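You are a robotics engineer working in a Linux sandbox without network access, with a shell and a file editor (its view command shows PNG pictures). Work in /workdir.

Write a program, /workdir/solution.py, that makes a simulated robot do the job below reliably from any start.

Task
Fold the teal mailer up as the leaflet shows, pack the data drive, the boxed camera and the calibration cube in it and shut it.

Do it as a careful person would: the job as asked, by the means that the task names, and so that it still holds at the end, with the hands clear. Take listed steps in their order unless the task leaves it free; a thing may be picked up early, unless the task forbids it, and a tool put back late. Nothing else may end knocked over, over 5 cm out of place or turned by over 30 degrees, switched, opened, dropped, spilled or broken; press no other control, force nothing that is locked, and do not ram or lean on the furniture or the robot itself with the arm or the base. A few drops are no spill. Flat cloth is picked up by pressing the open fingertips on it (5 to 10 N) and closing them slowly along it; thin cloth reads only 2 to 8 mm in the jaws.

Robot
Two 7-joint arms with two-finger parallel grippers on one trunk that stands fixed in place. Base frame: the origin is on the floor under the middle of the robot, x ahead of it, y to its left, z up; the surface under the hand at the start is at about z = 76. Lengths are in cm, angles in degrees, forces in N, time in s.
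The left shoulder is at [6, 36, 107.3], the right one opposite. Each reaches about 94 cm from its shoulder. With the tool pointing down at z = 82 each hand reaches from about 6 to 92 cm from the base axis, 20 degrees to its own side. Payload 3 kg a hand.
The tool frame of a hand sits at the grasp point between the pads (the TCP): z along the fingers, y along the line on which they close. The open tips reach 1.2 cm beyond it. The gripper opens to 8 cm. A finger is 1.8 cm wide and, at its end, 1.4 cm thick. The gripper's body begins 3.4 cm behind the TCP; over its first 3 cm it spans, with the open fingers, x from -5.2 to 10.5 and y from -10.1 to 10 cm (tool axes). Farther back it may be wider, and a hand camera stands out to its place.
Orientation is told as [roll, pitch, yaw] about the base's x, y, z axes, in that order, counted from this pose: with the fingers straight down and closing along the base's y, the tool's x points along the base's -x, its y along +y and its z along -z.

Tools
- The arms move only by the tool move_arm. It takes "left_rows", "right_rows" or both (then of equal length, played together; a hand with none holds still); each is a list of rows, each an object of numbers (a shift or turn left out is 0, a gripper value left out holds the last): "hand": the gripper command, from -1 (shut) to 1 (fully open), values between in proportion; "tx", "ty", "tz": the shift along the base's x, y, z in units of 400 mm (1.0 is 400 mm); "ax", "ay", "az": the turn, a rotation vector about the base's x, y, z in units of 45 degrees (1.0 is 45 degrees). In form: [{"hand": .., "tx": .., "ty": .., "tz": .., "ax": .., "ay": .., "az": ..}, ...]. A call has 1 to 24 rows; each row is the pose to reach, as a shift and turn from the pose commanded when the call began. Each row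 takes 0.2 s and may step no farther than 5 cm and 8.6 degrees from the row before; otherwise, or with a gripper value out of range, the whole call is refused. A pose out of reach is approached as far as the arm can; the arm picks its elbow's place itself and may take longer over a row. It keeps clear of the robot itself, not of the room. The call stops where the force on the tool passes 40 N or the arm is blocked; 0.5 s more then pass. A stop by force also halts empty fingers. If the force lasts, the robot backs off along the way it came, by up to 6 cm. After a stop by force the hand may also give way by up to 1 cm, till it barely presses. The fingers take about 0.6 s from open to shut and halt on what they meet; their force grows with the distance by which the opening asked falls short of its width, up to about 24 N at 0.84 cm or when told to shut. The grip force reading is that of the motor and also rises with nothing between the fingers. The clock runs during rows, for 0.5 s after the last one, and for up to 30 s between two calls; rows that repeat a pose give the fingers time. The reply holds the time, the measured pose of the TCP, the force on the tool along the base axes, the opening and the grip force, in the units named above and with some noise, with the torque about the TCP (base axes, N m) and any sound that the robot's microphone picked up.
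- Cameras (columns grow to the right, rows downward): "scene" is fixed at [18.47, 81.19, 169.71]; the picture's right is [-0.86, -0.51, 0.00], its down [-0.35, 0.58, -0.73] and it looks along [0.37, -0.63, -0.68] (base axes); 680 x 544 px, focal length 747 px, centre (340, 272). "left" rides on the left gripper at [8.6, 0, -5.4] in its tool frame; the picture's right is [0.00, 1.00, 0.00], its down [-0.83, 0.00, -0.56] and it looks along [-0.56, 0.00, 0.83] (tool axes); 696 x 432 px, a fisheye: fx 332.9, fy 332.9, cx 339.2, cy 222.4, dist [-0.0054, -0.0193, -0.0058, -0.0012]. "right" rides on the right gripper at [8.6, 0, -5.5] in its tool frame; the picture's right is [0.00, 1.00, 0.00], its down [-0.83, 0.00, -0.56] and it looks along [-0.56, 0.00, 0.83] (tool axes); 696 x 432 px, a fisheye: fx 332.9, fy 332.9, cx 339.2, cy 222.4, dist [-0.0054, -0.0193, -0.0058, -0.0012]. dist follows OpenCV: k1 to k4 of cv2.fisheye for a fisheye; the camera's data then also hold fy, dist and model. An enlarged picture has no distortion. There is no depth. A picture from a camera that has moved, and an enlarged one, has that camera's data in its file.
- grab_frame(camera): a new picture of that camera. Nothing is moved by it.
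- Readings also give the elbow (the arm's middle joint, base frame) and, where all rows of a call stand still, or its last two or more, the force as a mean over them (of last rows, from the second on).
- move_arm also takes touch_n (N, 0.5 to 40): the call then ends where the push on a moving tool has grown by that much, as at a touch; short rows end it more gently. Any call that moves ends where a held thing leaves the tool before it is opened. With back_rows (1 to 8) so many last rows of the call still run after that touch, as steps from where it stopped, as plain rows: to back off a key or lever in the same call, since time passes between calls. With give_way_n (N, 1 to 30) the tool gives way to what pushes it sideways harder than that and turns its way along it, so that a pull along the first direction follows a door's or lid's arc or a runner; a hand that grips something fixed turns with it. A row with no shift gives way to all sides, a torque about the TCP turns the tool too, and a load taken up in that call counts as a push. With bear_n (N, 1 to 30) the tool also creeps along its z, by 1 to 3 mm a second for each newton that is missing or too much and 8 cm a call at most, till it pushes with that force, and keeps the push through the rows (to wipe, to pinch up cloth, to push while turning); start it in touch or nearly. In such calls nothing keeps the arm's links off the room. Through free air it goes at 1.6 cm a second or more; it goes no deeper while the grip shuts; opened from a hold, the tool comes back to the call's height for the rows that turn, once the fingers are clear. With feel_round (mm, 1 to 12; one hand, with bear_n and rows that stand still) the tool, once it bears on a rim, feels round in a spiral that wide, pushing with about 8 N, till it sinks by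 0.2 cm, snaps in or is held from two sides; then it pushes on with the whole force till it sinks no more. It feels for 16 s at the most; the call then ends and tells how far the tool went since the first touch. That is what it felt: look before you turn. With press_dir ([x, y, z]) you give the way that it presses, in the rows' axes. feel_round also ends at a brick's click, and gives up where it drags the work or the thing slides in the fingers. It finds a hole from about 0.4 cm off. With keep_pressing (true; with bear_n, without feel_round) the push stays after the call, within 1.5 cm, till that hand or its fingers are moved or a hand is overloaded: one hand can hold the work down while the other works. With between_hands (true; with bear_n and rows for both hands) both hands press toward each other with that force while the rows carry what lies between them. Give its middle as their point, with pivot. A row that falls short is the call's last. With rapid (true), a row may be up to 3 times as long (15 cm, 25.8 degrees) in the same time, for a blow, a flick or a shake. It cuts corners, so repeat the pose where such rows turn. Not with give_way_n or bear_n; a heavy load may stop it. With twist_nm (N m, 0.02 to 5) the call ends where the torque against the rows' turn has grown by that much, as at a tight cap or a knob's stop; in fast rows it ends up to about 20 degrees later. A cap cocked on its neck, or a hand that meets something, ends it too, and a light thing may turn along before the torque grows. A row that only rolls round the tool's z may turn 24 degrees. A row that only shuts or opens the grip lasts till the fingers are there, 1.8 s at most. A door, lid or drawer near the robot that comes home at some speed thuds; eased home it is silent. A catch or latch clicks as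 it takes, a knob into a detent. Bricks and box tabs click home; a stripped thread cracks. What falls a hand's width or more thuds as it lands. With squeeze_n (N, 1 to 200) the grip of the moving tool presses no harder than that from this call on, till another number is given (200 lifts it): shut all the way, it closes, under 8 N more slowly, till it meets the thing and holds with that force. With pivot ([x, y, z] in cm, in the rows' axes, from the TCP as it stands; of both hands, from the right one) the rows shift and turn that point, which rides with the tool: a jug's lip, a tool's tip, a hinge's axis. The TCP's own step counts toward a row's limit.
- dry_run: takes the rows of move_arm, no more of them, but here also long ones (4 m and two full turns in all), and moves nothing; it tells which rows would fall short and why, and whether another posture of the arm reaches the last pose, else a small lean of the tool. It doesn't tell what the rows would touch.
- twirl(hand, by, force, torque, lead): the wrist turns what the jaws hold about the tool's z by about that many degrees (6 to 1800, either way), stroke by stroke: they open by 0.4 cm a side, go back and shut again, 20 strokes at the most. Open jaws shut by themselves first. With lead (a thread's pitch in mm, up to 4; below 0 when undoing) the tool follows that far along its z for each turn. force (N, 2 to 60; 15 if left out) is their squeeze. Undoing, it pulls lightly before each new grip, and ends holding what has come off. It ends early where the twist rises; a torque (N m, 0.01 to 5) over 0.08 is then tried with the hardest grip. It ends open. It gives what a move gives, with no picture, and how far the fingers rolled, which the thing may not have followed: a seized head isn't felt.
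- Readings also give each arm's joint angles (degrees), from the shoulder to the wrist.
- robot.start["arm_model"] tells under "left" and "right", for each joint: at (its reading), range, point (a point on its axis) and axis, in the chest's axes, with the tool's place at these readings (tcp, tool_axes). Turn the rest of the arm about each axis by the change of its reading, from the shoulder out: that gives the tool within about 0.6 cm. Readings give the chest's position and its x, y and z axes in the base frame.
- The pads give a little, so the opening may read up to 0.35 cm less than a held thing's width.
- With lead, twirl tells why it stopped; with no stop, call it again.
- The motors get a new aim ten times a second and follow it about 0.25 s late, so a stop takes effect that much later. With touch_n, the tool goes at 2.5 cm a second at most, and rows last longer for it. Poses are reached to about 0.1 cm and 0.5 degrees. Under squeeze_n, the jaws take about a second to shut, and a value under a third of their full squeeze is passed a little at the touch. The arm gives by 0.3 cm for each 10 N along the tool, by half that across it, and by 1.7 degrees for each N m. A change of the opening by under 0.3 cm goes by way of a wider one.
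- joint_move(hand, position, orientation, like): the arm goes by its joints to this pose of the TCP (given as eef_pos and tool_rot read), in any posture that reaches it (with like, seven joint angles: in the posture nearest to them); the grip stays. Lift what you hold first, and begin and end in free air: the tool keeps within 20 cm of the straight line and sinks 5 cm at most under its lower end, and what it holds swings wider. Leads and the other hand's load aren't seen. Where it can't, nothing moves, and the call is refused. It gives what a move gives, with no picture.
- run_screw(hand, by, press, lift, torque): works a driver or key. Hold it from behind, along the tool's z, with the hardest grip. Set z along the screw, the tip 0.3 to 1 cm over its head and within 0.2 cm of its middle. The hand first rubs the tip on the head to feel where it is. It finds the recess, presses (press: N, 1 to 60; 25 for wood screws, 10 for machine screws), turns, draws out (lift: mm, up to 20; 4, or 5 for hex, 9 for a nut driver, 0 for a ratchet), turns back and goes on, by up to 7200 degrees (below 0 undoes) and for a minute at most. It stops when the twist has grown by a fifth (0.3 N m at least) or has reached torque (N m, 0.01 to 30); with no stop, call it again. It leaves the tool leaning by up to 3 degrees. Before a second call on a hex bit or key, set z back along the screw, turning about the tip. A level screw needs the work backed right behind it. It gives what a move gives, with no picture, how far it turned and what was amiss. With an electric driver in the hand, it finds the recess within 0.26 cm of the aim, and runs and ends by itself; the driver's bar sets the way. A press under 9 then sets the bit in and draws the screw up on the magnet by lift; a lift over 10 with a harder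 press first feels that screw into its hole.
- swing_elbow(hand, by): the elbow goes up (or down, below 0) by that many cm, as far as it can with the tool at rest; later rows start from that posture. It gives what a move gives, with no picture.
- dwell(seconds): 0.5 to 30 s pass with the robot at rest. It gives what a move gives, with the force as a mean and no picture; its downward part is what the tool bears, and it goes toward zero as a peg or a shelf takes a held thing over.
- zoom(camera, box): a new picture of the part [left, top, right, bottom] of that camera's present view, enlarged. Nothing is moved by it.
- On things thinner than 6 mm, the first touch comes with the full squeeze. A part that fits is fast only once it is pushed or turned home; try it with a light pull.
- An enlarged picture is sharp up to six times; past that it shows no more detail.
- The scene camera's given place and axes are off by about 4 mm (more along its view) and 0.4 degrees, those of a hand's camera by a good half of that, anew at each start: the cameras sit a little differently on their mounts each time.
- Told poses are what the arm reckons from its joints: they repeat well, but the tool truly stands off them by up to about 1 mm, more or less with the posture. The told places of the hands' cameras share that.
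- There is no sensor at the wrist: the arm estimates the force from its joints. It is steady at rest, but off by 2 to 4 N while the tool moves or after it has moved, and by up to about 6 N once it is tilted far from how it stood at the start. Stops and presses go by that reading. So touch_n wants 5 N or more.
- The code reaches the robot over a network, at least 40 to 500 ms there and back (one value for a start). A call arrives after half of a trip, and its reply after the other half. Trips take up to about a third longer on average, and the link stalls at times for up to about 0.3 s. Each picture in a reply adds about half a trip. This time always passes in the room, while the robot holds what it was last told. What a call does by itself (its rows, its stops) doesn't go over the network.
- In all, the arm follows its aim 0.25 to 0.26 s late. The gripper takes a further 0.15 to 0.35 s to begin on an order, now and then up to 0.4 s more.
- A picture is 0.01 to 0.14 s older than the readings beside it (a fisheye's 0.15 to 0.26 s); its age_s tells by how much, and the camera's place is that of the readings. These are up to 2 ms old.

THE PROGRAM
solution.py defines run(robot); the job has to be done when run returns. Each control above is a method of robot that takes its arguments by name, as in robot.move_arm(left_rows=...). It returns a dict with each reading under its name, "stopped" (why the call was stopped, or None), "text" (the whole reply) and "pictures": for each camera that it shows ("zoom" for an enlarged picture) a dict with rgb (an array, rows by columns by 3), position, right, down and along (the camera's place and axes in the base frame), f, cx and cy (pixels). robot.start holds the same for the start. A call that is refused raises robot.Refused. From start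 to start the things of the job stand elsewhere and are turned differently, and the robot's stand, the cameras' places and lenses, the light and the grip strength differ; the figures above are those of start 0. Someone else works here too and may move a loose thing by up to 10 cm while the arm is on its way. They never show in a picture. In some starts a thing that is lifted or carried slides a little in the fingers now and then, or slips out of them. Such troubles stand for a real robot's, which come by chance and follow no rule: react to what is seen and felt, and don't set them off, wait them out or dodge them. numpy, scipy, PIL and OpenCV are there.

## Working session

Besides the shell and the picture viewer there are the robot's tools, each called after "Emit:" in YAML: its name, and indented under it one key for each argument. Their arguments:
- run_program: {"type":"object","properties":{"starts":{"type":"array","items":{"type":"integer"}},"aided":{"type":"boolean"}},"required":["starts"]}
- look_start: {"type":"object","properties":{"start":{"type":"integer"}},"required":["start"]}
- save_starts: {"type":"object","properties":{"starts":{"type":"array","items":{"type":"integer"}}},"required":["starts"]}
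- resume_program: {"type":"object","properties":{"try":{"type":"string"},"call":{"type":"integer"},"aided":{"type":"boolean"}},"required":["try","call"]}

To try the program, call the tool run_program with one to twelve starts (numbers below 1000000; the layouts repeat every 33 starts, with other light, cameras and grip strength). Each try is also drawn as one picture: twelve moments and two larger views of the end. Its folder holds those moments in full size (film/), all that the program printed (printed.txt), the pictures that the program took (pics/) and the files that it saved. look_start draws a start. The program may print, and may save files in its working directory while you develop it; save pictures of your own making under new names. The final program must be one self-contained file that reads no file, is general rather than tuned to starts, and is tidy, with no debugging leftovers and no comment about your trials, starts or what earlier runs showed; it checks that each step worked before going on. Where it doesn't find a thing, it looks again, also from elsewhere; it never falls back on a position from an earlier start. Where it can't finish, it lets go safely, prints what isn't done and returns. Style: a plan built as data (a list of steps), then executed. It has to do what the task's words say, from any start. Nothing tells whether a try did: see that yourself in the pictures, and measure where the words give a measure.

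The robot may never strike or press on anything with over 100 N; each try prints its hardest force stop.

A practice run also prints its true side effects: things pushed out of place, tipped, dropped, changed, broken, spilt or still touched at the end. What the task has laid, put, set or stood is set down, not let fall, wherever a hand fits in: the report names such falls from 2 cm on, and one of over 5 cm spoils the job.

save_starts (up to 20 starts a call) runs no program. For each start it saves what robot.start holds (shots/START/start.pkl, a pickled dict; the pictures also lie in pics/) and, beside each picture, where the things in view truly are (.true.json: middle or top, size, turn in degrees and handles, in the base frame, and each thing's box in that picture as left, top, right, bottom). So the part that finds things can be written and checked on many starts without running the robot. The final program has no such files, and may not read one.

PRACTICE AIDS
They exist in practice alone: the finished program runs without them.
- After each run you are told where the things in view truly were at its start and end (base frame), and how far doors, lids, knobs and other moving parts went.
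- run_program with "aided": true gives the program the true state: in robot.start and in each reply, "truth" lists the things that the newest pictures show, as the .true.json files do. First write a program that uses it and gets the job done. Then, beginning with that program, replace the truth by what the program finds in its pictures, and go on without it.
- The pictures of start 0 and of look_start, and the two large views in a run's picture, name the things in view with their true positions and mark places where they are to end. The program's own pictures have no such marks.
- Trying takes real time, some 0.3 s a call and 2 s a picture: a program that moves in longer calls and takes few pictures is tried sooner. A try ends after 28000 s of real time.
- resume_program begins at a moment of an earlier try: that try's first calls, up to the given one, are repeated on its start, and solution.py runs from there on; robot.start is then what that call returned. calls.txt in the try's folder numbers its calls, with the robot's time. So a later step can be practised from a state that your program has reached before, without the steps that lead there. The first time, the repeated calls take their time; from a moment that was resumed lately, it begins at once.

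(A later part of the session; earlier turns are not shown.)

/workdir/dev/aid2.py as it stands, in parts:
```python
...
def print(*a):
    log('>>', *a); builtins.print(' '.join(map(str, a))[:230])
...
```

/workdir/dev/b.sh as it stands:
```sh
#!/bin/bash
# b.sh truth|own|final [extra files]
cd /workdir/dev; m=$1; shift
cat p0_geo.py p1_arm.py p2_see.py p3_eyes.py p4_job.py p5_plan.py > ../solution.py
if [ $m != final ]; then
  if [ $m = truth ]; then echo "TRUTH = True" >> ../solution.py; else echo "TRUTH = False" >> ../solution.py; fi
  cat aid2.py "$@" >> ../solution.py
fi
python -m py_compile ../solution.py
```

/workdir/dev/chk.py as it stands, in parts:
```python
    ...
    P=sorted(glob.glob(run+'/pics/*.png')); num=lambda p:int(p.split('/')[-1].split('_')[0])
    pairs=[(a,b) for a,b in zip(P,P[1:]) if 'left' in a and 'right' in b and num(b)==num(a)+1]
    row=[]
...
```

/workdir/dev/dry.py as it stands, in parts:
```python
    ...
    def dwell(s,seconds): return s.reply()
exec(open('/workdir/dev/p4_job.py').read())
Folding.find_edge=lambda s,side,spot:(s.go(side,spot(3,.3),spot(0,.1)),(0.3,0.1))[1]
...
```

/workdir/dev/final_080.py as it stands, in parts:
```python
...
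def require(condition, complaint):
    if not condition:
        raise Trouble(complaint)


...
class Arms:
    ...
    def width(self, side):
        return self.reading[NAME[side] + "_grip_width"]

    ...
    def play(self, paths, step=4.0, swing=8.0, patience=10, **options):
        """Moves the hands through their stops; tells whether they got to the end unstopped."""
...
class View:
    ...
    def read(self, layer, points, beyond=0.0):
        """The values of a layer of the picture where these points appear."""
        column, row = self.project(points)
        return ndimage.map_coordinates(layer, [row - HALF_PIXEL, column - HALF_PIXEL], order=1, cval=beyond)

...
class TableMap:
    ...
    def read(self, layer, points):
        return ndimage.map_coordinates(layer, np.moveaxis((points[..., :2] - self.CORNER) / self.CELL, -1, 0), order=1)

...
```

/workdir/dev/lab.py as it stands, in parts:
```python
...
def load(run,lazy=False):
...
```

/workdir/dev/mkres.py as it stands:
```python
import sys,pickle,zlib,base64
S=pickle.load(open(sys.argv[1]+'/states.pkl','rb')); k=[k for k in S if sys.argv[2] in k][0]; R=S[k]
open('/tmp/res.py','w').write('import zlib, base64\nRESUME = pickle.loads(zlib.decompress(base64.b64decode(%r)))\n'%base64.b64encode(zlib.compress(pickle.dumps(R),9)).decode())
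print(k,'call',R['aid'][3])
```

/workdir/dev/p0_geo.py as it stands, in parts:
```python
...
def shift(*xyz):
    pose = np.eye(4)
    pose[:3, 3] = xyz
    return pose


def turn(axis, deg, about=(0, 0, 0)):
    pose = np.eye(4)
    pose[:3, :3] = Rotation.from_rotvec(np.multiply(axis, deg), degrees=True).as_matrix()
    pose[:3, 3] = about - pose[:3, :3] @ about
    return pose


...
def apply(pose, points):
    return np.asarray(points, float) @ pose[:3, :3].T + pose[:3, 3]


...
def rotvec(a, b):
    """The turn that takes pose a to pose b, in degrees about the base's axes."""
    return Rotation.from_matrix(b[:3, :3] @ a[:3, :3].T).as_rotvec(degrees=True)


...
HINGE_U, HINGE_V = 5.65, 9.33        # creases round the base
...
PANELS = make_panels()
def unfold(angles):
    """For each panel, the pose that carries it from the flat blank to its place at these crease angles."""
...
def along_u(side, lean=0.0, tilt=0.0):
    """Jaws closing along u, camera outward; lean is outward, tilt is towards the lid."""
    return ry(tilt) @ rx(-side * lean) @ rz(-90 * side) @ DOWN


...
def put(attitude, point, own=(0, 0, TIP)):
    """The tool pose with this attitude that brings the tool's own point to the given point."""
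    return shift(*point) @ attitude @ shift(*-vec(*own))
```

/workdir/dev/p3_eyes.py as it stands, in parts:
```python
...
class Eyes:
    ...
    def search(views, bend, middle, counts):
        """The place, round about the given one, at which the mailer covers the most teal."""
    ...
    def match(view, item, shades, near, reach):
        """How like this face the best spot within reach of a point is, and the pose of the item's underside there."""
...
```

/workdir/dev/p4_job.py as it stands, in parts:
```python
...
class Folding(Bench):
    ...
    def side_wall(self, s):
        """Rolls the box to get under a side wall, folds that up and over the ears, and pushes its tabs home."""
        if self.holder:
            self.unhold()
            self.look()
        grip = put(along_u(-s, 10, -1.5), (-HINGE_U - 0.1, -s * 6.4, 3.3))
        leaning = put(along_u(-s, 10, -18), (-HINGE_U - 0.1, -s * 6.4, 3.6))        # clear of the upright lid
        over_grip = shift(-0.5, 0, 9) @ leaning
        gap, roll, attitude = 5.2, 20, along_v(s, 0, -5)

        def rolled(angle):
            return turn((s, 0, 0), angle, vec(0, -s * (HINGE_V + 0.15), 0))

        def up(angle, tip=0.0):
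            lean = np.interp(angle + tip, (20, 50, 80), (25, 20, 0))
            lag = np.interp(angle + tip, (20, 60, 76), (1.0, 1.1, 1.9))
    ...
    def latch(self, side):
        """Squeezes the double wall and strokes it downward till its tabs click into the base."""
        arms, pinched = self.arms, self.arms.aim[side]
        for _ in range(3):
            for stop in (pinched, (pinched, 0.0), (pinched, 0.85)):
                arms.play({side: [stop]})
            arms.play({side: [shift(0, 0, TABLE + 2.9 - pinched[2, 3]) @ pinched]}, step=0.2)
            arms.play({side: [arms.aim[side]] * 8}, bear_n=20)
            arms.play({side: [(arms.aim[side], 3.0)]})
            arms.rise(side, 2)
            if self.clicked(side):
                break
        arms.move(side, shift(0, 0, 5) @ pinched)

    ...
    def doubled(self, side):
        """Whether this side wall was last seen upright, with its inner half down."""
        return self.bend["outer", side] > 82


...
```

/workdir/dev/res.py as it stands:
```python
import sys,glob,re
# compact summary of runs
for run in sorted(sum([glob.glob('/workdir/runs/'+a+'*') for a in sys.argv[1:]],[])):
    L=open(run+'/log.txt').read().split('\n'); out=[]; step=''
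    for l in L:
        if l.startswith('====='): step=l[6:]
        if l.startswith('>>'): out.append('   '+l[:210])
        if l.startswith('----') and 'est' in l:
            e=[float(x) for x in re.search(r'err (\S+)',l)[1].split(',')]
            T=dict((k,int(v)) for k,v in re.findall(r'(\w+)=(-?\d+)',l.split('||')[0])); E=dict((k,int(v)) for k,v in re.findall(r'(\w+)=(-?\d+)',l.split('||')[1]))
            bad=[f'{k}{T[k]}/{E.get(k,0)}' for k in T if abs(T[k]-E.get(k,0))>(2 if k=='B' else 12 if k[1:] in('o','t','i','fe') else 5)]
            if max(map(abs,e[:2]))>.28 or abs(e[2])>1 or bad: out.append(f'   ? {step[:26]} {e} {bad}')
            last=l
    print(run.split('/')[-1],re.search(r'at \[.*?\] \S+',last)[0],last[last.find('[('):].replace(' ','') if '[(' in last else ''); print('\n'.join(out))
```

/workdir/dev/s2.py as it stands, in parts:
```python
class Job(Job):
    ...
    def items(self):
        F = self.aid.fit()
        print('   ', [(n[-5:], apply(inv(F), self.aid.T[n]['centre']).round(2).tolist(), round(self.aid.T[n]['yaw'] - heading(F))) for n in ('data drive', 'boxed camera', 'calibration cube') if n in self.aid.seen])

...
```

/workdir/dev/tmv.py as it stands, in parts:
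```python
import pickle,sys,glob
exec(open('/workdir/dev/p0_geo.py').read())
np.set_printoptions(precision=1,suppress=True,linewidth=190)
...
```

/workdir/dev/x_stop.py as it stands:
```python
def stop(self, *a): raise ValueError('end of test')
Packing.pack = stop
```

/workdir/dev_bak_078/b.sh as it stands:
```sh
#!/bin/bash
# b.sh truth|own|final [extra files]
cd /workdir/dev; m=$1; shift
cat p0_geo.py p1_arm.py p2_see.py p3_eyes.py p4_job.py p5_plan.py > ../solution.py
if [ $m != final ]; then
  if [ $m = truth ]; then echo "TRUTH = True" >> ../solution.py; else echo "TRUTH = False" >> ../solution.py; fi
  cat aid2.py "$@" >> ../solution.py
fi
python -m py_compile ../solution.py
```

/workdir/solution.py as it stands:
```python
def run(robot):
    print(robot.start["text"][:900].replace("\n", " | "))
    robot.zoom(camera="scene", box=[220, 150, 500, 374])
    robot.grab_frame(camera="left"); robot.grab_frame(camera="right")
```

Emit:
resume_program:
  try: "082_start242"
  call: 163

```text
start 242: the program ran to its end; ended at 373 s after 3 calls; force stops 0; side effects: mailer front is still touched; mailer left side is still touched; mailer left inner is still touched; picture: runs/084_start242/film.png
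truly, at the start (base frame, cm): teal mailer middle [58.1, 19.7, 76.1], turned -86.0 degrees; data drive middle [64.3, -22.1, 77.3], turned -19.0 degrees; teal mailer inside top [58.5, 19.8, 76.3], turned -86.0 degrees; boxed camera middle [66.2, -14.9, 77.7], turned -12.0 degrees; calibration cube middle [62.5, -28.9, 77.8], turned -3.0 degrees; teal mailer back wall middle [66.7, 20.3, 76.1], turned to -0.0 degrees (shut 90.0, open 0.0); post tray middle [64.3, -22.1, 76.6], turned -15.0 degrees; teal mailer left back ear middle [65.7, 31.7, 76.1], turned to 0.0 degrees (shut 90.0, open 0.0); teal mailer lid middle [75.0, 20.9, 76.1], turned to -0.0 degrees (shut 90.0, open 0.0); teal mailer right back ear middle [67.3, 8.8, 76.1], turned to 0.0 degrees (shut 90.0, open 0.0); teal mailer left outer wall middle [57.3, 32.0, 76.1], turned to -0.0 degrees (shut 90.0, open 0.0); teal mailer left lid wing middle [74.4, 31.2, 76.1], turned to 0.0 degrees (shut 90.0, open 0.0); teal mailer right outer wall middle [58.9, 7.5, 76.1], turned to -0.0 degrees (shut 90.0, open 0.0); teal mailer front wall middle [49.6, 19.2, 76.1], turned to -0.0 degrees (shut 90.0, open 0.0); teal mailer left wall top middle [57.1, 35.2, 76.1], turned to 0.0 degrees (shut 90.0, open 0.0); teal mailer right lid wing middle [75.8, 10.6, 76.1], turned to 0.0 degrees (shut 90.0, open 0.0)
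truly, at the end (base frame, cm): teal mailer middle [57.1, 20.9, 76.3], turned -91.0 degrees; boxed camera middle [66.2, -14.9, 77.7], turned -12.0 degrees; teal mailer left inner wall middle [57.3, 29.5, 79.6], turned to 108.8 degrees (shut 90.0, open 0.0); teal mailer left outer wall middle [57.3, 30.2, 79.3], turned to 89.9 degrees (shut 90.0, open 0.0); teal mailer left wall top middle [57.3, 29.8, 82.3], turned to 71.3 degrees (shut 90.0, open 0.0); teal mailer left front ear middle [54.1, 29.9, 79.2], turned to 89.5 degrees (shut 90.0, open 0.0); teal mailer left back ear middle [60.7, 29.8, 79.4], turned to 89.5 degrees (shut 90.0, open 0.0); teal mailer right front ear middle [53.7, 12.0, 79.1], turned to 91.3 degrees (shut 90.0, open 0.0); teal mailer front wall middle [51.4, 21.0, 79.2], turned to 88.6 degrees (shut 90.0, open 0.0); teal mailer right outer wall middle [56.8, 8.6, 76.5], turned to 6.3 degrees (shut 90.0, open 0.0); teal mailer right back ear middle [60.3, 11.9, 79.3], turned to 91.6 degrees (shut 90.0, open 0.0); teal mailer left lid wing middle [63.6, 31.0, 87.8], turned to 0.5 degrees (shut 90.0, open 0.0); teal mailer back wall middle [63.0, 20.7, 79.3], turned to 84.7 degrees (shut 90.0, open 0.0); teal mailer right wall top middle [56.8, 5.4, 76.9], turned to 0.9 degrees (shut 90.0, open 0.0); teal mailer lid middle [63.4, 20.6, 87.6], turned to 3.3 degrees (shut 90.0, open 0.0); teal mailer right inner wall middle [56.7, 2.3, 77.3], turned to 0.4 degrees (shut 90.0, open 0.0)
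truly, parts that move: teal mailer back wall turns from 90 (shut) to 0 (open) degrees: -0 at the start, -0 to 146.1 on the way, 84.7 at the end; teal mailer left back ear turns from 90 (shut) to 0 (open) degrees: 0 at the start, -10.2 to 164.3 on the way, 89.5 at the end; teal mailer lid turns from 90 (shut) to 0 (open) degrees: -0 at the start, -0.3 to 16.2 on the way, 3.3 at the end; teal mailer right back ear turns from 90 (shut) to 0 (open) degrees: 0 at the start, -23.2 to 156.6 on the way, 91.6 at the end; teal mailer left outer wall turns from 90 (shut) to 0 (open) degrees: -0 at the start, -0.3 to 90.5 on the way, 89.9 at the end; teal mailer left lid wing turns from 90 (shut) to 0 (open) degrees: 0 at the start, 0 to 0.6 on the way, 0.5 at the end; teal mailer right outer wall turns from 90 (shut) to 0 (open) degrees: -0 at the start, -0 to 19.6 on the way, 6.3 at the end; teal mailer front wall turns from 90 (shut) to 0 (open) degrees: -0 at the start, -0.8 to 146.7 on the way, 88.6 at the end
time: 372.4 | left_eef_pos: [57.17, 29.9, 79.66] | left_tool_rot: [-0.1, -4.7, -1.3] | left_contact_force: [0.2, -1.5, -1.0] | left_wrist_torque: [0.02, 0.17, 0.0] | left_grip_width: 0.94 | left_grip_force: 5.5 | left_joint angles: [-67.9, 67.0, 71.2, 129.1, -86.7, 58.8, 56.2] | left_elbow: [24.62, 60.98, 117.21] | right_eef_pos: [51.16, 14.73, 80.54] | right_tool_rot: [-1.6, -10.1, 89.0] | right_contact_force: [-0.6, 2.8, 0.0] | right_wrist_torque: [-0.33, -0.1, 0.06] | right_grip_width: 0.26 | right_grip_force: 43.6 | right_joint angles: [-6.7, 72.4, 65.9, 97.7, -75.0, 54.6, -4.8] | right_elbow: [37.78, -32.18, 113.71] | left joints allow a turn about the tool's z of: [260.0, -60.0] | chest position: [-0.03, 0.03, 107.29] | chest axes: [[1.0, 0.0001, 0.0001], [-0.0001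, 1.0, -0.0002], [-0.0001, 0.0002, 1.0]] | stopped in row 23 (left hand): the held thing left the tool; the commanded pose is now the measured one
```

Emit:
resume_program:
  try: "082_start242"
  call: 164

```text
start 242: the program ran to its end; ended at 374 s after 3 calls; force stops 0; side effects: mailer front is still touched; mailer left side is still touched; mailer left inner is still touched; picture: runs/085_start242/film.png
truly, at the start (base frame, cm): teal mailer middle [58.1, 19.7, 76.1], turned -86.0 degrees; data drive middle [64.3, -22.1, 77.3], turned -19.0 degrees; teal mailer inside top [58.5, 19.8, 76.3], turned -86.0 degrees; boxed camera middle [66.2, -14.9, 77.7], turned -12.0 degrees; calibration cube middle [62.5, -28.9, 77.8], turned -3.0 degrees; teal mailer back wall middle [66.7, 20.3, 76.1], turned to -0.0 degrees (shut 90.0, open 0.0); post tray middle [64.3, -22.1, 76.6], turned -15.0 degrees; teal mailer left back ear middle [65.7, 31.7, 76.1], turned to 0.0 degrees (shut 90.0, open 0.0); teal mailer lid middle [75.0, 20.9, 76.1], turned to -0.0 degrees (shut 90.0, open 0.0); teal mailer right back ear middle [67.3, 8.8, 76.1], turned to 0.0 degrees (shut 90.0, open 0.0); teal mailer left outer wall middle [57.3, 32.0, 76.1], turned to -0.0 degrees (shut 90.0, open 0.0); teal mailer left lid wing middle [74.4, 31.2, 76.1], turned to 0.0 degrees (shut 90.0, open 0.0); teal mailer right outer wall middle [58.9, 7.5, 76.1], turned to -0.0 degrees (shut 90.0, open 0.0); teal mailer front wall middle [49.6, 19.2, 76.1], turned to -0.0 degrees (shut 90.0, open 0.0); teal mailer left wall top middle [57.1, 35.2, 76.1], turned to 0.0 degrees (shut 90.0, open 0.0); teal mailer right lid wing middle [75.8, 10.6, 76.1], turned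 to 0.0 degrees (shut 90.0, open 0.0)
truly, at the end (base frame, cm): teal mailer middle [57.1, 21.0, 76.5], turned -91.0 degrees; boxed camera middle [66.2, -14.9, 77.7], turned -12.0 degrees; teal mailer left inner wall middle [57.2, 29.6, 79.8], turned to 108.8 degrees (shut 90.0, open 0.0); teal mailer left outer wall middle [57.2, 30.2, 79.6], turned to 89.9 degrees (shut 90.0, open 0.0); teal mailer left wall top middle [57.2, 29.9, 82.6], turned to 71.3 degrees (shut 90.0, open 0.0); teal mailer left front ear middle [54.0, 30.0, 79.5], turned to 89.5 degrees (shut 90.0, open 0.0); teal mailer left back ear middle [60.7, 29.9, 79.7], turned to 89.5 degrees (shut 90.0, open 0.0); teal mailer right front ear middle [53.7, 12.0, 79.1], turned to 91.3 degrees (shut 90.0, open 0.0); teal mailer front wall middle [51.4, 21.0, 79.3], turned to 88.6 degrees (shut 90.0, open 0.0); teal mailer right outer wall middle [56.9, 8.7, 76.6], turned to 6.3 degrees (shut 90.0, open 0.0); teal mailer right back ear middle [60.3, 11.9, 79.4], turned to 91.6 degrees (shut 90.0, open 0.0); teal mailer left lid wing middle [63.5, 31.0, 88.1], turned to 0.5 degrees (shut 90.0, open 0.0); teal mailer back wall middle [63.0, 20.8, 79.5], turned to 84.7 degrees (shut 90.0, open 0.0); teal mailer right wall top middle [56.8, 5.5, 76.9], turned to 0.9 degrees (shut 90.0, open 0.0); teal mailer lid middle [63.4, 20.6, 87.8], turned to 3.3 degrees (shut 90.0, open 0.0); teal mailer right inner wall middle [56.7, 2.4, 77.3], turned to 0.4 degrees (shut 90.0, open 0.0)
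truly, parts that move: teal mailer back wall turns from 90 (shut) to 0 (open) degrees: -0 at the start, -0 to 84.7 on the way, 84.7 at the end; teal mailer left back ear turns from 90 (shut) to 0 (open) degrees: 0 at the start, 0 to 89.5 on the way, 89.5 at the end; teal mailer lid turns from 90 (shut) to 0 (open) degrees: -0 at the start, -0 to 3.3 on the way, 3.3 at the end; teal mailer right back ear turns from 90 (shut) to 0 (open) degrees: 0 at the start, 0 to 91.6 on the way, 91.6 at the end; teal mailer left outer wall turns from 90 (shut) to 0 (open) degrees: -0 at the start, -0 to 89.9 on the way, 89.9 at the end; teal mailer left lid wing turns from 90 (shut) to 0 (open) degrees: 0 at the start, 0 to 0.5 on the way, 0.5 at the end; teal mailer right outer wall turns from 90 (shut) to 0 (open) degrees: -0 at the start, -0 to 6.3 on the way, 6.3 at the end; teal mailer front wall turns from 90 (shut) to 0 (open) degrees: -0 at the start, -0 to 88.6 on the way, 88.6 at the end
time: 373.2 | left_eef_pos: [57.1, 29.93, 79.96] | left_tool_rot: [-0.4, -4.9, -1.3] | left_contact_force: [1.1, -1.2, -2.8] | left_wrist_torque: [-0.04, 0.09, 0.01] | left_grip_width: 0.96 | left_grip_force: 6.1 | left_joint angles: [-68.4, 66.8, 71.6, 129.5, -86.6, 58.5, 56.2] | left_elbow: [24.32, 61.08, 117.41] | right_eef_pos: [51.14, 14.73, 80.65] | right_tool_rot: [-1.8, -10.7, 89.3] | right_contact_force: [-0.7, 3.2, 1.2] | right_wrist_torque: [-0.06, 0.0, 0.12] | right_grip_width: 0.26 | right_grip_force: 43.6 | right_joint angles: [-7.0, 72.4, 66.0, 98.1, -75.3, 54.0, -4.8] | right_elbow: [37.78, -32.28, 113.71] | left joints allow a turn about the tool's z of: [260.0, -60.0] | chest position: [-0.03, 0.01, 107.29] | chest axes: [[1.0, -0.0001, 0.0001], [0.0001, 1.0, 0.0], [-0.0001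, 0.0, 1.0]]
```

```bash
cd /workdir/dev; cp final_080.py ../solution.py; python - <<'E'
p='p4_job.py'; s=open(p).read()
old='''        leaning = put(along_u(-s, 10, -18), (-HINGE_U - 0.1, -s * 6.4, 3.6))        # clear of the upright lid
'''
new='''        tilt = -7 if self.doubled(-s) else -18      # clear of the lid, which may overhang till a side wall holds it
        leaning = put(along_u(-s, 10, tilt), (-HINGE_U - 0.1, -s * 6.4, 3.6))
'''
assert old in s; open(p,'w').write(s.replace(old,new))
E
cat > k4.py <<'E'
exec(open('/workdir/dev/p0_geo.py').read())
np.set_printoptions(precision=2,suppress=True)
g=lambda *a:np.stack(np.meshgrid(*[np.linspace(l,h,n) for l,h,n in a],indexing='ij'),-1).reshape(-1,3)
body=np.vstack([g((-5.2,10.5,17),(-10.1,10.1,21),(-6.4,-3.4,4)),g((-5.2,5.2,11),(-10.1,10.1,21),(-13,-6.4,6)),g((-1,1,3),(-6,6,13),(-3.4,1.2,5))])
from scipy.spatial import cKDTree
for back in (86,90):
    bend={'back':back,'lid':1,'tuck':1}; P=unfold(bend)
    pts=[]
    for n in ('lid','tuck',('wing',1),('wing',-1)):
        o=np.array(PANELS[n][3],float); u=g((o[:,0].min(),o[:,0].max(),30),(o[:,1].min(),o[:,1].max(),30),(0.3,0.3,1))
        u=u[[cv2.pointPolygonTest(np.float32(o),tuple(map(float,p[:2])),False)>=0 for p in u]]; pts.append(apply(P[n],u))
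    T=cKDTree(np.vstack(pts))
    for tilt in (-18,-10,-7,-4):
        leaning=put(along_u(1,10,tilt),(-HINGE_U-0.1,6.4,3.6)); stops=[put(along_u(1,10),(-2,27,22)),shift(-0.5,0,9)@leaning,leaning,put(along_u(1,10,-1.5),(-HINGE_U-0.1,6.4,3.3))]
        out=[]
        for a,b in zip(stops,stops[1:]):
            out.append(min(T.query(apply(shift(*(k*(b-a)[:3,3]))@turn(rotvec(a,b),k,a[:3,3])@a,body))[0].min() for k in np.linspace(0,1,30)))
        print(back,tilt,np.array(out))
E
python k4.py
```

```text
86 -18 [3.48 3.38 1.75]
86 -10 [2.56 2.52 1.75]
86 -7 [2.24 2.23 1.75]
86 -4 [1.98 1.97 1.75]
90 -18 [2.08 2.68 1.23]
90 -10 [1.15 1.9  1.23]
90 -7 [0.85 1.64 1.23]
90 -4 [0.62 1.41 1.23]
```

```bash
cd /workdir/dev; cat > k5.py <<'E'
import pickle,numpy as np,glob,re,sys
np.set_printoptions(precision=0,suppress=True)
for run in sorted(sum([glob.glob('/workdir/runs/'+a+'*') for a in sys.argv[1:]],[])):
    try: Q={q[0]:q for q in pickle.load(open(run+'/qs.pkl','rb'))}; T=open(run+'/log.txt').read().split('\n')
    except Exception: continue
    out={}; step=''
    for l in T:
        if l.startswith('====='): step=l[6:30]
        m=re.match(r'#(\d+) \S+ (\S*)',l)
        if m and int(m[1]) in Q:
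            for h,q in zip('LR',Q[int(m[1])][1:3]):
                if q[3]>163 or q[5]<8: o=out.setdefault((step,h),[0,99,set()]); o[0]=max(o[0],round(q[3])); o[1]=min(o[1],round(q[5])); o[2].add(m[2])
    at=re.findall(r'True at (\[.*?\])','\n'.join(T))
    if out: print(run[-12:],at[3] if len(at)>3 else '',*[f'\n    {k[0]} {k[1]} q4={v[0]} q6={v[1]} {",".join(v[2])}' for k,v in out.items()])
E
python k5.py 074 077 083 | head -50
```

```text
/074_start22 [52.45 26.41] 
    break the creases of the L q4=168 q6=11 tip_base,find_edge
/074_start88 [52.24 26.54] 
    break the creases of the L q4=167 q6=10 tip_base,find_edge
/077_start88 [52.34 26.41] 
    break the creases of the L q4=168 q6=12 tip_base,find_edge
083_start232 [47.46 21.14] 
    break the creases of the L q4=166 q6=-6 tip_base,drag,press 
    fold the right side wall L q4=173 q6=3 let_go,side_wall,latch
```

```bash
cd /workdir/dev; python mkres.py /workdir/runs/083_start232 'right side wall'; ./b.sh own /tmp/res.py x_stop.py
```

```text
fold the right side wall over and lock it call 168
```

Emit:
resume_program:
  try: "083_start232"
  call: 168
  aided: true

```text
start 232: the program ran to its end; ended at 576 s after 89 calls; force stops 0; side effects: none; picture: runs/086_start232/film.png
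truly, at the start (base frame, cm): teal mailer middle [46.5, 27.2, 76.1], turned -121.0 degrees; data drive middle [60.1, -10.7, 77.3], turned -10.0 degrees; teal mailer inside top [46.8, 27.0, 76.3], turned -121.0 degrees; boxed camera middle [60.8, -3.2, 77.7], turned -3.0 degrees; calibration cube middle [59.4, -17.7, 77.8], turned 6.0 degrees; post tray middle [60.1, -10.7, 76.6], turned -6.0 degrees; teal mailer left wall top middle [54.4, 40.5, 76.1], turned to 0.0 degrees (shut 90.0, open 0.0); teal mailer left inner wall middle [56.0, 43.3, 76.1], turned to 0.0 degrees (shut 90.0, open 0.0); teal mailer left outer wall middle [52.7, 37.7, 76.1], turned to -0.0 degrees (shut 90.0, open 0.0); teal mailer left back ear middle [59.6, 32.8, 76.1], turned to 0.0 degrees (shut 90.0, open 0.0); teal mailer left front ear middle [45.1, 41.4, 76.1], turned to -0.0 degrees (shut 90.0, open 0.0); teal mailer left lid wing middle [66.4, 27.4, 76.1], turned to 0.0 degrees (shut 90.0, open 0.0); toy eggplant middle [72.2, -19.7, 77.6], turned -81.0 degrees; teal mailer back wall middle [53.9, 22.8, 76.1], turned to -0.0 degrees (shut 90.0, open 0.0); teal mailer front wall middle [39.2, 31.6, 76.1], turned to 0.0 degrees (shut 90.0, open 0.0); teal mailer lid middle [61.1, 18.6, 76.1], turned to -0.0 degrees (shut 90.0, open 0.0)
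truly, at the end (base frame, cm): teal mailer middle [52.9, 20.9, 76.1], turned -90.0 degrees; data drive middle [60.1, -10.7, 77.3], turned -10.0 degrees; teal mailer inside top [53.3, 21.0, 76.3], turned -90.0 degrees; boxed camera middle [60.8, -3.2, 77.7], turned -3.0 degrees; calibration cube middle [59.4, -17.7, 77.8], turned 6.0 degrees; teal mailer tuck flap middle [59.8, 21.0, 95.4], turned to 0.8 degrees (shut 90.0, open 0.0); teal mailer left lid wing middle [59.3, 31.3, 87.5], turned to 0.7 degrees (shut 90.0, open 0.0); teal mailer right lid wing middle [59.4, 10.6, 87.5], turned to 0.0 degrees (shut 90.0, open 0.0); teal mailer lid middle [59.3, 21.0, 87.4], turned to 0.1 degrees (shut 90.0, open 0.0); teal mailer left wall top middle [52.9, 30.0, 82.0], turned to 81.5 degrees (shut 90.0, open 0.0); teal mailer right wall top middle [53.0, 11.9, 82.0], turned to 90.1 degrees (shut 90.0, open 0.0); teal mailer left back ear middle [56.3, 30.0, 79.1], turned to 89.5 degrees (shut 90.0, open 0.0); teal mailer left inner wall middle [52.9, 29.6, 79.2], turned to 97.7 degrees (shut 90.0, open 0.0); teal mailer right back ear middle [56.3, 11.9, 79.1], turned to 89.5 degrees (shut 90.0, open 0.0); teal mailer left outer wall middle [52.9, 30.3, 79.1], turned to 89.6 degrees (shut 90.0, open 0.0); teal mailer right outer wall middle [53.0, 11.6, 79.1], turned to 89.5 degrees (shut 90.0, open 0.0)
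truly, parts that move: teal mailer left wall top turns from 90 (shut) to 0 (open) degrees: 0 at the start, -0.4 to 81.5 on the way, 81.5 at the end; teal mailer left inner wall turns from 90 (shut) to 0 (open) degrees: 0 at the start, 0 to 109.6 on the way, 97.7 at the end; teal mailer left outer wall turns from 90 (shut) to 0 (open) degrees: -0 at the start, -0 to 90.6 on the way, 89.6 at the end; teal mailer left back ear turns from 90 (shut) to 0 (open) degrees: 0 at the start, -12.4 to 160.4 on the way, 89.5 at the end; teal mailer left front ear turns from 90 (shut) to 0 (open) degrees: -0 at the start, -22.4 to 161.4 on the way, 89.5 at the end; teal mailer left lid wing turns from 90 (shut) to 0 (open) degrees: 0 at the start, 0 to 0.8 on the way, 0.7 at the end; teal mailer back wall turns from 90 (shut) to 0 (open) degrees: -0 at the start, -0 to 147.3 on the way, 86.2 at the end; teal mailer front wall turns from 90 (shut) to 0 (open) degrees: 0 at the start, 0 to 146.2 on the way, 88.7 at the end
pack the data drive: end of test
Not done: pack the data drive; pack the boxed camera; pack the calibration cube; fold the left wing in; fold the right wing in; bend the tuck; shut the lid with the tuck inside
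```

```bash
cd /workdir/dev; python - <<'E'
import pickle,numpy as np,glob
np.set_printoptions(precision=0,suppress=True)
Q=pickle.load(open(sorted(glob.glob('/workdir/runs/*_start232'))[-1]+'/qs.pkl','rb')); last=None
for n,l,r,_ in Q[:30]:
    if last is None or abs(l-last).max()>6: print(n,l); last=l
E
```

```text
169 [-100.   77.   92.  160.  -84.   66.  -31.]
172 [-91.  77.  75. 154. -94.  62. -30.]
175 [-102.   82.   69.  154.  -83.   50.  -49.]
177 [-91.  73.  76. 154. -91.  58. -30.]
```

```bash
cd /workdir/runs; sed 's/| F.*Rfe/| Rfe/; s/q6:[0-9]*//g; s/side_wall//; s/Rfe.[0-9]* Rbe.[0-9]*//' 086_start232/log.txt | cut -c1-150 | grep -v "latch.*d-\?0\.[0-9]*,-\?0\.[0-9]*,-\?0\.[0-9]$" | sed -n 8,50p
```

```text
#176 429s  R[ 0 -23.6  8.9] F[2 -0 -0] g5.17  |  Ro?7 | d0.02,1.74,0.0
#177 433s  L[-5.7 6.7 5 ] F[-3 6 18] g0.27  R[-0 -20.1  8.7] F[-1 -0 0] g5.17  |  Ro=5 | d0.13,0.22,-0.1
#178 435s  R[-0 -13.4 11.2] F[1 -1 -0] g5.17  cl8.7 |  Ro=5 | d0.13,0.22,-0.1
#179 439s  R[-0.2 -7.3 7.1] F[2 1 1] g5.17  cl3.0 |  Ro=5 | d0.13,0.22,-0.1
#180 444s  R[-0.2 -8.9 3.8] F[0 1 -2] g0.94  cl4.4 |  Ro=5 | d0.13,0.19,-0.2
#206 482s  L[-5.7 6.6 5 ] F[-1 -0 1] g3.98  cl4.4 |  Ro=4 | d0.03,0.12,-0.1
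#207 483s  L[-5.8 6.6 6.5] F[-1 1 1] g3.98  cl4.3 |  Ro=4 | d0.03,0.12,-0.1
#208 485s  L[-5.8 6.6 12.4] F[-2 -0 1] g3.98  cl4.8 |  Ro=4 | d0.03,0.12,-0.1
#209 488s  L[-0 27.2 23.2] F[-2 1 1] g3.98  R[ 0.7 -27.1 23.2] F[2 1 -1] g2.98  |  Ro?4 | d0.08,0.08,-0.3
#210 490s look L[2.9 11.5 37.9] F[-1 1 1] g7.96  R[ 3 -11.4 37.9] F[2 2 -1] g8.00  |  Ro?4 | d0.08,0.08,-0.3
#213 497s  L[-6.4 6.7 13.8] F[-2 0 1] g3.98  R[ 0.6 -27.1 23.2] F[0 2 0] g8.00  |  Ro?4 | d-0.02,0.10,0.1
#214 498s  L[-6.4 6.7 13.8] F[-1 1 1] g3.98  |  Ro?4 | d-0.02,0.10,0.1
#216 500s  L[-5.8 6.6 4.5] F[-1 1 2] g3.98  |  Ro?4 | d-0.02,0.10,0.1
#217 501s  L[-5.8 6.7 4.5] F[-1 1 2] g0.26  |  Ro?4 | d-0.04,0.03,-0.2
#218 504s  R[ 0 -28.3 15.1] F[-1 0 0] g5.19  |  Ro?4 | d-0.12,0.03,-0.5
#219 507s  L[-5.8 8.4 5.2] F[-3 0 1] g0.26  |  Ro?4 | d0.01,0.64,-0.2 tilt20
#220 509s  R[ 0.2 -23.5  9.2] F[2 -1 -1] g5.19  |  Ro=4 | d-0.09,0.64,-0.2 tilt20
#221 513s  L[-5.7 6.6 4.5] F[-1 2 1] g0.26  R[ 0.2 -20.2  9 ] F[1 -0 -2] g5.17  |  Ro=48 Rt=8 Ri=7 | d0.03,-0.01,0.2
#222 515s  R[ 0.1 -13.4 11.4] F[1 -0 1] g5.19  cl8.4 |  Ro=85 Rt=7 Ri=6 | d-0.00,0.02,0.1
#223 519s  R[-0.1 -7.3 7.4] F[-0 -1 1] g5.19  cl3.0 |  Ro=90 Rt=82 Ri=10 | d0.03,0.02,0.1
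#224 524s  R[-0.1 -9  3.9] F[0 1 -3] g1.15  cl4.2 |  Ro=90 Rt=70 Ri=106 | d0.02,-0.06,-0.2 tilt1
#225 525s latch R[-0 -8.9 3.9] F[1 0 -3] g1.12  cl4.3 |  Ro=90 Rt=70 Ri=107 | d0.02,-0.06,-0.2 tilt1
#226 527s latch R[-0.1 -9  3.9] F[2 -2 -3] g0.90  cl4.3 |  Ro=90 Rt=73 Ri=107 | d0.02,-0.06,-0.2 tilt1
#227 528s latch R[-0 -9  3.9] F[2 -2 -3] g0.94  cl4.3 |  Ro=90 Rt=73 Ri=107 | d0.02,-0.06,-0.2 tilt1
#228 530s latch R[0 -8.9 3.2] F[2 -4 6] g0.94  cl4.2 |  Ro=90 Rt=81 Ri=99 | d0.03,0.04,-0.4 heard: click, click
#234 539s  L[-5.7 6.6 4.5] F[-1 1 1] g3.96  cl4.4 |  Ro=90 Rt=90 Ri=89 | d0.03,-0.03,-0.4
#235 540s  L[-5.7 6.7 6.5] F[-1 1 0] g3.96  cl4.6 |  Ro=90 Rt=90 Ri=89 | d0.03,-0.03,-0.4
#236 541s  L[-5.8 6.7 12.4] F[-1 1 1] g3.96  cl4.9 |  Ro=90 Rt=90 Ri=89 | d0.02,-0.01,-0.5
#237 544s  L[-0.2 27.2 23.2] F[-1 0 0] g3.96  R[ 0.6 -27.3 23.2] F[1 1 -1] g2.97  |  Ro=90 Rt=90 Ri?89 | d0.02,-0.01,-0.5
#238 547s look L[3 11.5 37.9] F[-1 0 1] g7.96  R[ 3 -11.5 37.9] F[1 0 -0] g8.00  |  Ro=90 Rt=90 Ri?89 | d0.02,-0.01,-0.5
---- True at [47.8  21.05] -1.2 err 0.02,0.02,0.1 true F?88 B?85 Lfe?90 Lbe=90 Lo=90 Lt=82 Li=98  Ro=90 Rt=90 Ri?89 || est F=88 B=86 Lfe=90 Lbe=90 Lo=
===== set the box handy for packing
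#241 552s fetch R[ 0.8 -27.2 23.3] F[1 1 0] g8.00  |  Ro=90 Rt=90 Ri=89 | d-0.02,-0.07,0.1
#242 556s fetch L[-6.2 4.6 13.4] F[-2 1 1] g3.96  |  Ro?90 Rt=90 Ri?89 | d0.03,-0.05,0.2
#243 558s fetch L[-6.2 4.6 13.4] F[-2 1 1] g3.96  |  Ro?90 Rt=90 Ri?89 | d0.03,-0.05,0.2
#245 559s fetch L[-5.9 3.1 4.5] F[-1 1 2] g3.96  |  Ro=90 Rt=90 Ri=89 | d0.00,-0.05,-0.1
#246 561s fetch L[-5.9 3.1 4.5] F[-1 1 2] g0.27  |  Ro=90 Rt=90 Ri=89 | d-0.10,-0.05,-0.1
#247 562s fetch L[-5.8 3  4.5] F[-2 0 3] g0.27  |  Ro=90 Rt=90 Ri=89 | d-0.07,-0.10,0.2
#248 563s drag L[-5.8 3  4.8] F[-1 -0 0] g0.27  |  Ro=90 Rt=90 Ri=89 | d-0.12,-0.07,0.1 tilt1
#249 565s drag L[-5.8 3  4.8] F[-2 0 -0] g0.27  R[-1.9 -27.2 23.3] F[-0 1 -0] g8.00  |  Ro=90 Rt=90 Ri=89 | d-0.10,-0.10,0.0 tilt2
#250 566s drag L[-5.8 3  4.6] F[-1 0 2] g0.27  |  Ro=90 Rt=90 Ri=89 | d-0.10,-0.10,0.0 tilt1
#251 567s drag L[-5.8 3  4.5] F[-1 1 2] g3.98  |  Ro=90 Rt=90 Ri=89 | d-0.05,-0.05,0.4
#252 568s drag L[-5.8 3  6.5] F[-1 -0 2] g3.98  |  Ro?90 Rt=90 Ri=89 | d-0.04,-0.04,0.4
```

```bash
cd /workdir/runs; sed 's/| F.*Rfe/| Rfe/; s/side_wall//; s/Rfe.[0-9]* Rbe.[0-9]*//' 086_start232/log.txt | cut -c1-230 | sed -n 2,8p; grep -n "^#20[0-4]" 083_start232/log.txt | sed 's/| F.*Rfe/| Rfe/; s/side_wall//; s/Rfe.[0-9]* Rbe.[0-9]*//' | cut -c1-150
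```

```text
#169 417s  L[-6.4 6.6 13.8] F[-1 1 -0] g4.00 q6:66 R[ 0.5 -27.1 23 ] F[-1 1 0] g7.96 q6:74 |  Ro?7 | d-0.08,0.17,-0.2
#170 418s  L[-6.4 6.6 13.8] F[-1 2 0] g4.00 q6:66 |  Ro?7 | d-0.08,0.17,-0.2
#172 420s  L[-5.8 6.6 4.5] F[-1 0 1] g4.00 q6:62 |  Ro?7 | d-0.08,0.17,-0.2
#173 422s  L[-5.8 6.6 4.5] F[-2 1 2] g0.27 q6:62 |  Ro?7 | d-0.08,0.17,-0.2
#174 425s  R[-0.1 -28.4 14.9] F[0 1 -1] g5.17 q6:48 |  Ro?7 | d-0.09,0.14,-0.5
#175 427s  L[-5.8 8.3 5.2] F[-3 2 2] g0.29 q6:50 |  Ro?7 | d0.00,1.77,-0.2
#176 429s  R[ 0 -23.6  8.9] F[2 -0 -0] g5.17 q6:36 |  Ro?7 | d0.02,1.74,0.0
187:#200 465s  L[-5.8 6.6 4.5] F[-0 0 1] g3.94 q6:6 |  Ro?7 | d-0.04,0.04,0.0
188:#201 467s  L[-5.8 6.6 4.5] F[-1 -1 1] g0.26 q6:6 |  Ro?7 | d0.06,0.05,0.0
189:#202 470s  R[-0 -28.4 15.2] F[2 1 -0] g5.16 q6:43 |  Ro?7 | d0.04,0.08,-0.2
190:#203 472s  L[-5.8 8.3 5.2] F[-3 1 3] g0.27 q6:12 |  Ro?7 | d-0.01,0.69,-0.3 tilt20
191:#204 474s  R[ 0.1 -23.6  9.2] F[1 0 -0] g5.16 q6:31 |  Ro=7 | d-0.01,0.69,-0.3 tilt20
```

```bash
cd /workdir/runs; grep "^#18[1-6]" 086_start232/log.txt | sed 's/| F.*Rfe/| Rfe/' | cut -c1-130; python - <<'E'
import glob,re
W=[]
for f in glob.glob('/workdir/runs/0[678]*/log.txt'):
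    L=open(f).read().split('\n')
    for i,l in enumerate(L):
        if ' latch ' in l and ' latch ' not in L[i-1] and i+1<len(L) and ' latch ' in L[i+1]:
            m=re.search(r' g(\d\.\d+)',L[i+1]); W.append((float(m[1]),f[14:26]))
W.sort(); print(len(W),W[:8],W[-4:])
E
```

```text
#181 445s latch R[-0.2 -8.9 3.8] F[0 2 -2] g0.94 q6:61 cl4.4 | Rfe=92 Rbe=89 Ro=5 | d0.13,0.19,-0.2
#182 446s latch R[-0.2 -8.9 3.8] F[0 2 -2] g0.26 q6:61 cl4.4 | Rfe=89 Rbe=89 Ro=5 | d0.13,0.19,-0.2
#183 448s latch R[-0.2 -8.9 3.7] F[-0 2 -2] g0.92 q6:61 cl4.4 | Rfe=89 Rbe=89 Ro=5 | d0.13,0.19,-0.2
#184 449s latch R[-0.2 -8.9 2.7] F[1 2 -1] g0.92 q6:60 cl4.6 | Rfe=89 Rbe=89 Ro=5 | d0.13,0.15,-0.2
#185 452s latch R[0 -8.7 1.6] F[1 1 18] g0.92 q6:59 cl4.7 | Rfe=90 Rbe=89 | d0.09,0.13,0.1
#186 454s latch R[-0 -8.7 1.6] F[1 2 3] g3.00 q6:59 cl4.8 | Rfe=90 Rbe=89 | d0.09,0.14,0.1
135 [(0.26, '086_start232'), (0.88, '066_start36/'), (0.88, '067_start49/'), (0.88, '077_start111'), (0.88, '077_start111'), (0.89, '064_start3/l'), (0.89, '065_start13/'), (0.89, '067_start69/')] [(1.06, '061_start15/'), (1.34, '073_start22/'), (1.49, '078_start88/'), (1.62, '067_start45/')]
```

```bash
cd /workdir/dev; python - <<'E'
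p='p4_job.py'; s=open(p).read()
old='''            for stop in (pinched, (pinched, 0.0), (pinched, 0.85)):
                arms.play({side: [stop]})
'''
new='''            for stop in (pinched, (pinched, 0.0)):
                arms.play({side: [stop]})
            require(arms.width(side) > 0.6, "the side wall is not between the jaws")
            arms.play({side: [(pinched, 0.85)]})
'''
assert old in s; open(p,'w').write(s.replace(old,new))
s=open('chk.py').read()
s=s.replace("num(b)==num(a)+1]","num(b)<=num(a)+2 and json.load(open(a[:-4]+'.json'))['position'][2]>112 and json.load(open(b[:-4]+'.json'))['position'][2]>112]")
open('chk.py','w').write(s)
E
./b.sh final; cp ../solution.py final_087.py; awk 'length>120{print FNR}' ../solution.py; diff final_080.py final_087.py
```

```text
1391c1391,1392
<         leaning = put(along_u(-s, 10, -18), (-HINGE_U - 0.1, -s * 6.4, 3.6))        # clear of the upright lid
---
>         tilt = -7 if self.doubled(-s) else -18      # clear of the lid, which may overhang till a side wall holds it
>         leaning = put(along_u(-s, 10, tilt), (-HINGE_U - 0.1, -s * 6.4, 3.6))
1456c1457
<             for stop in (pinched, (pinched, 0.0), (pinched, 0.85)):
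---
>             for stop in (pinched, (pinched, 0.0)):
1457a1459,1460
>             require(arms.width(side) > 0.6, "the side wall is not between the jaws")
>             arms.play({side: [(pinched, 0.85)]})
```

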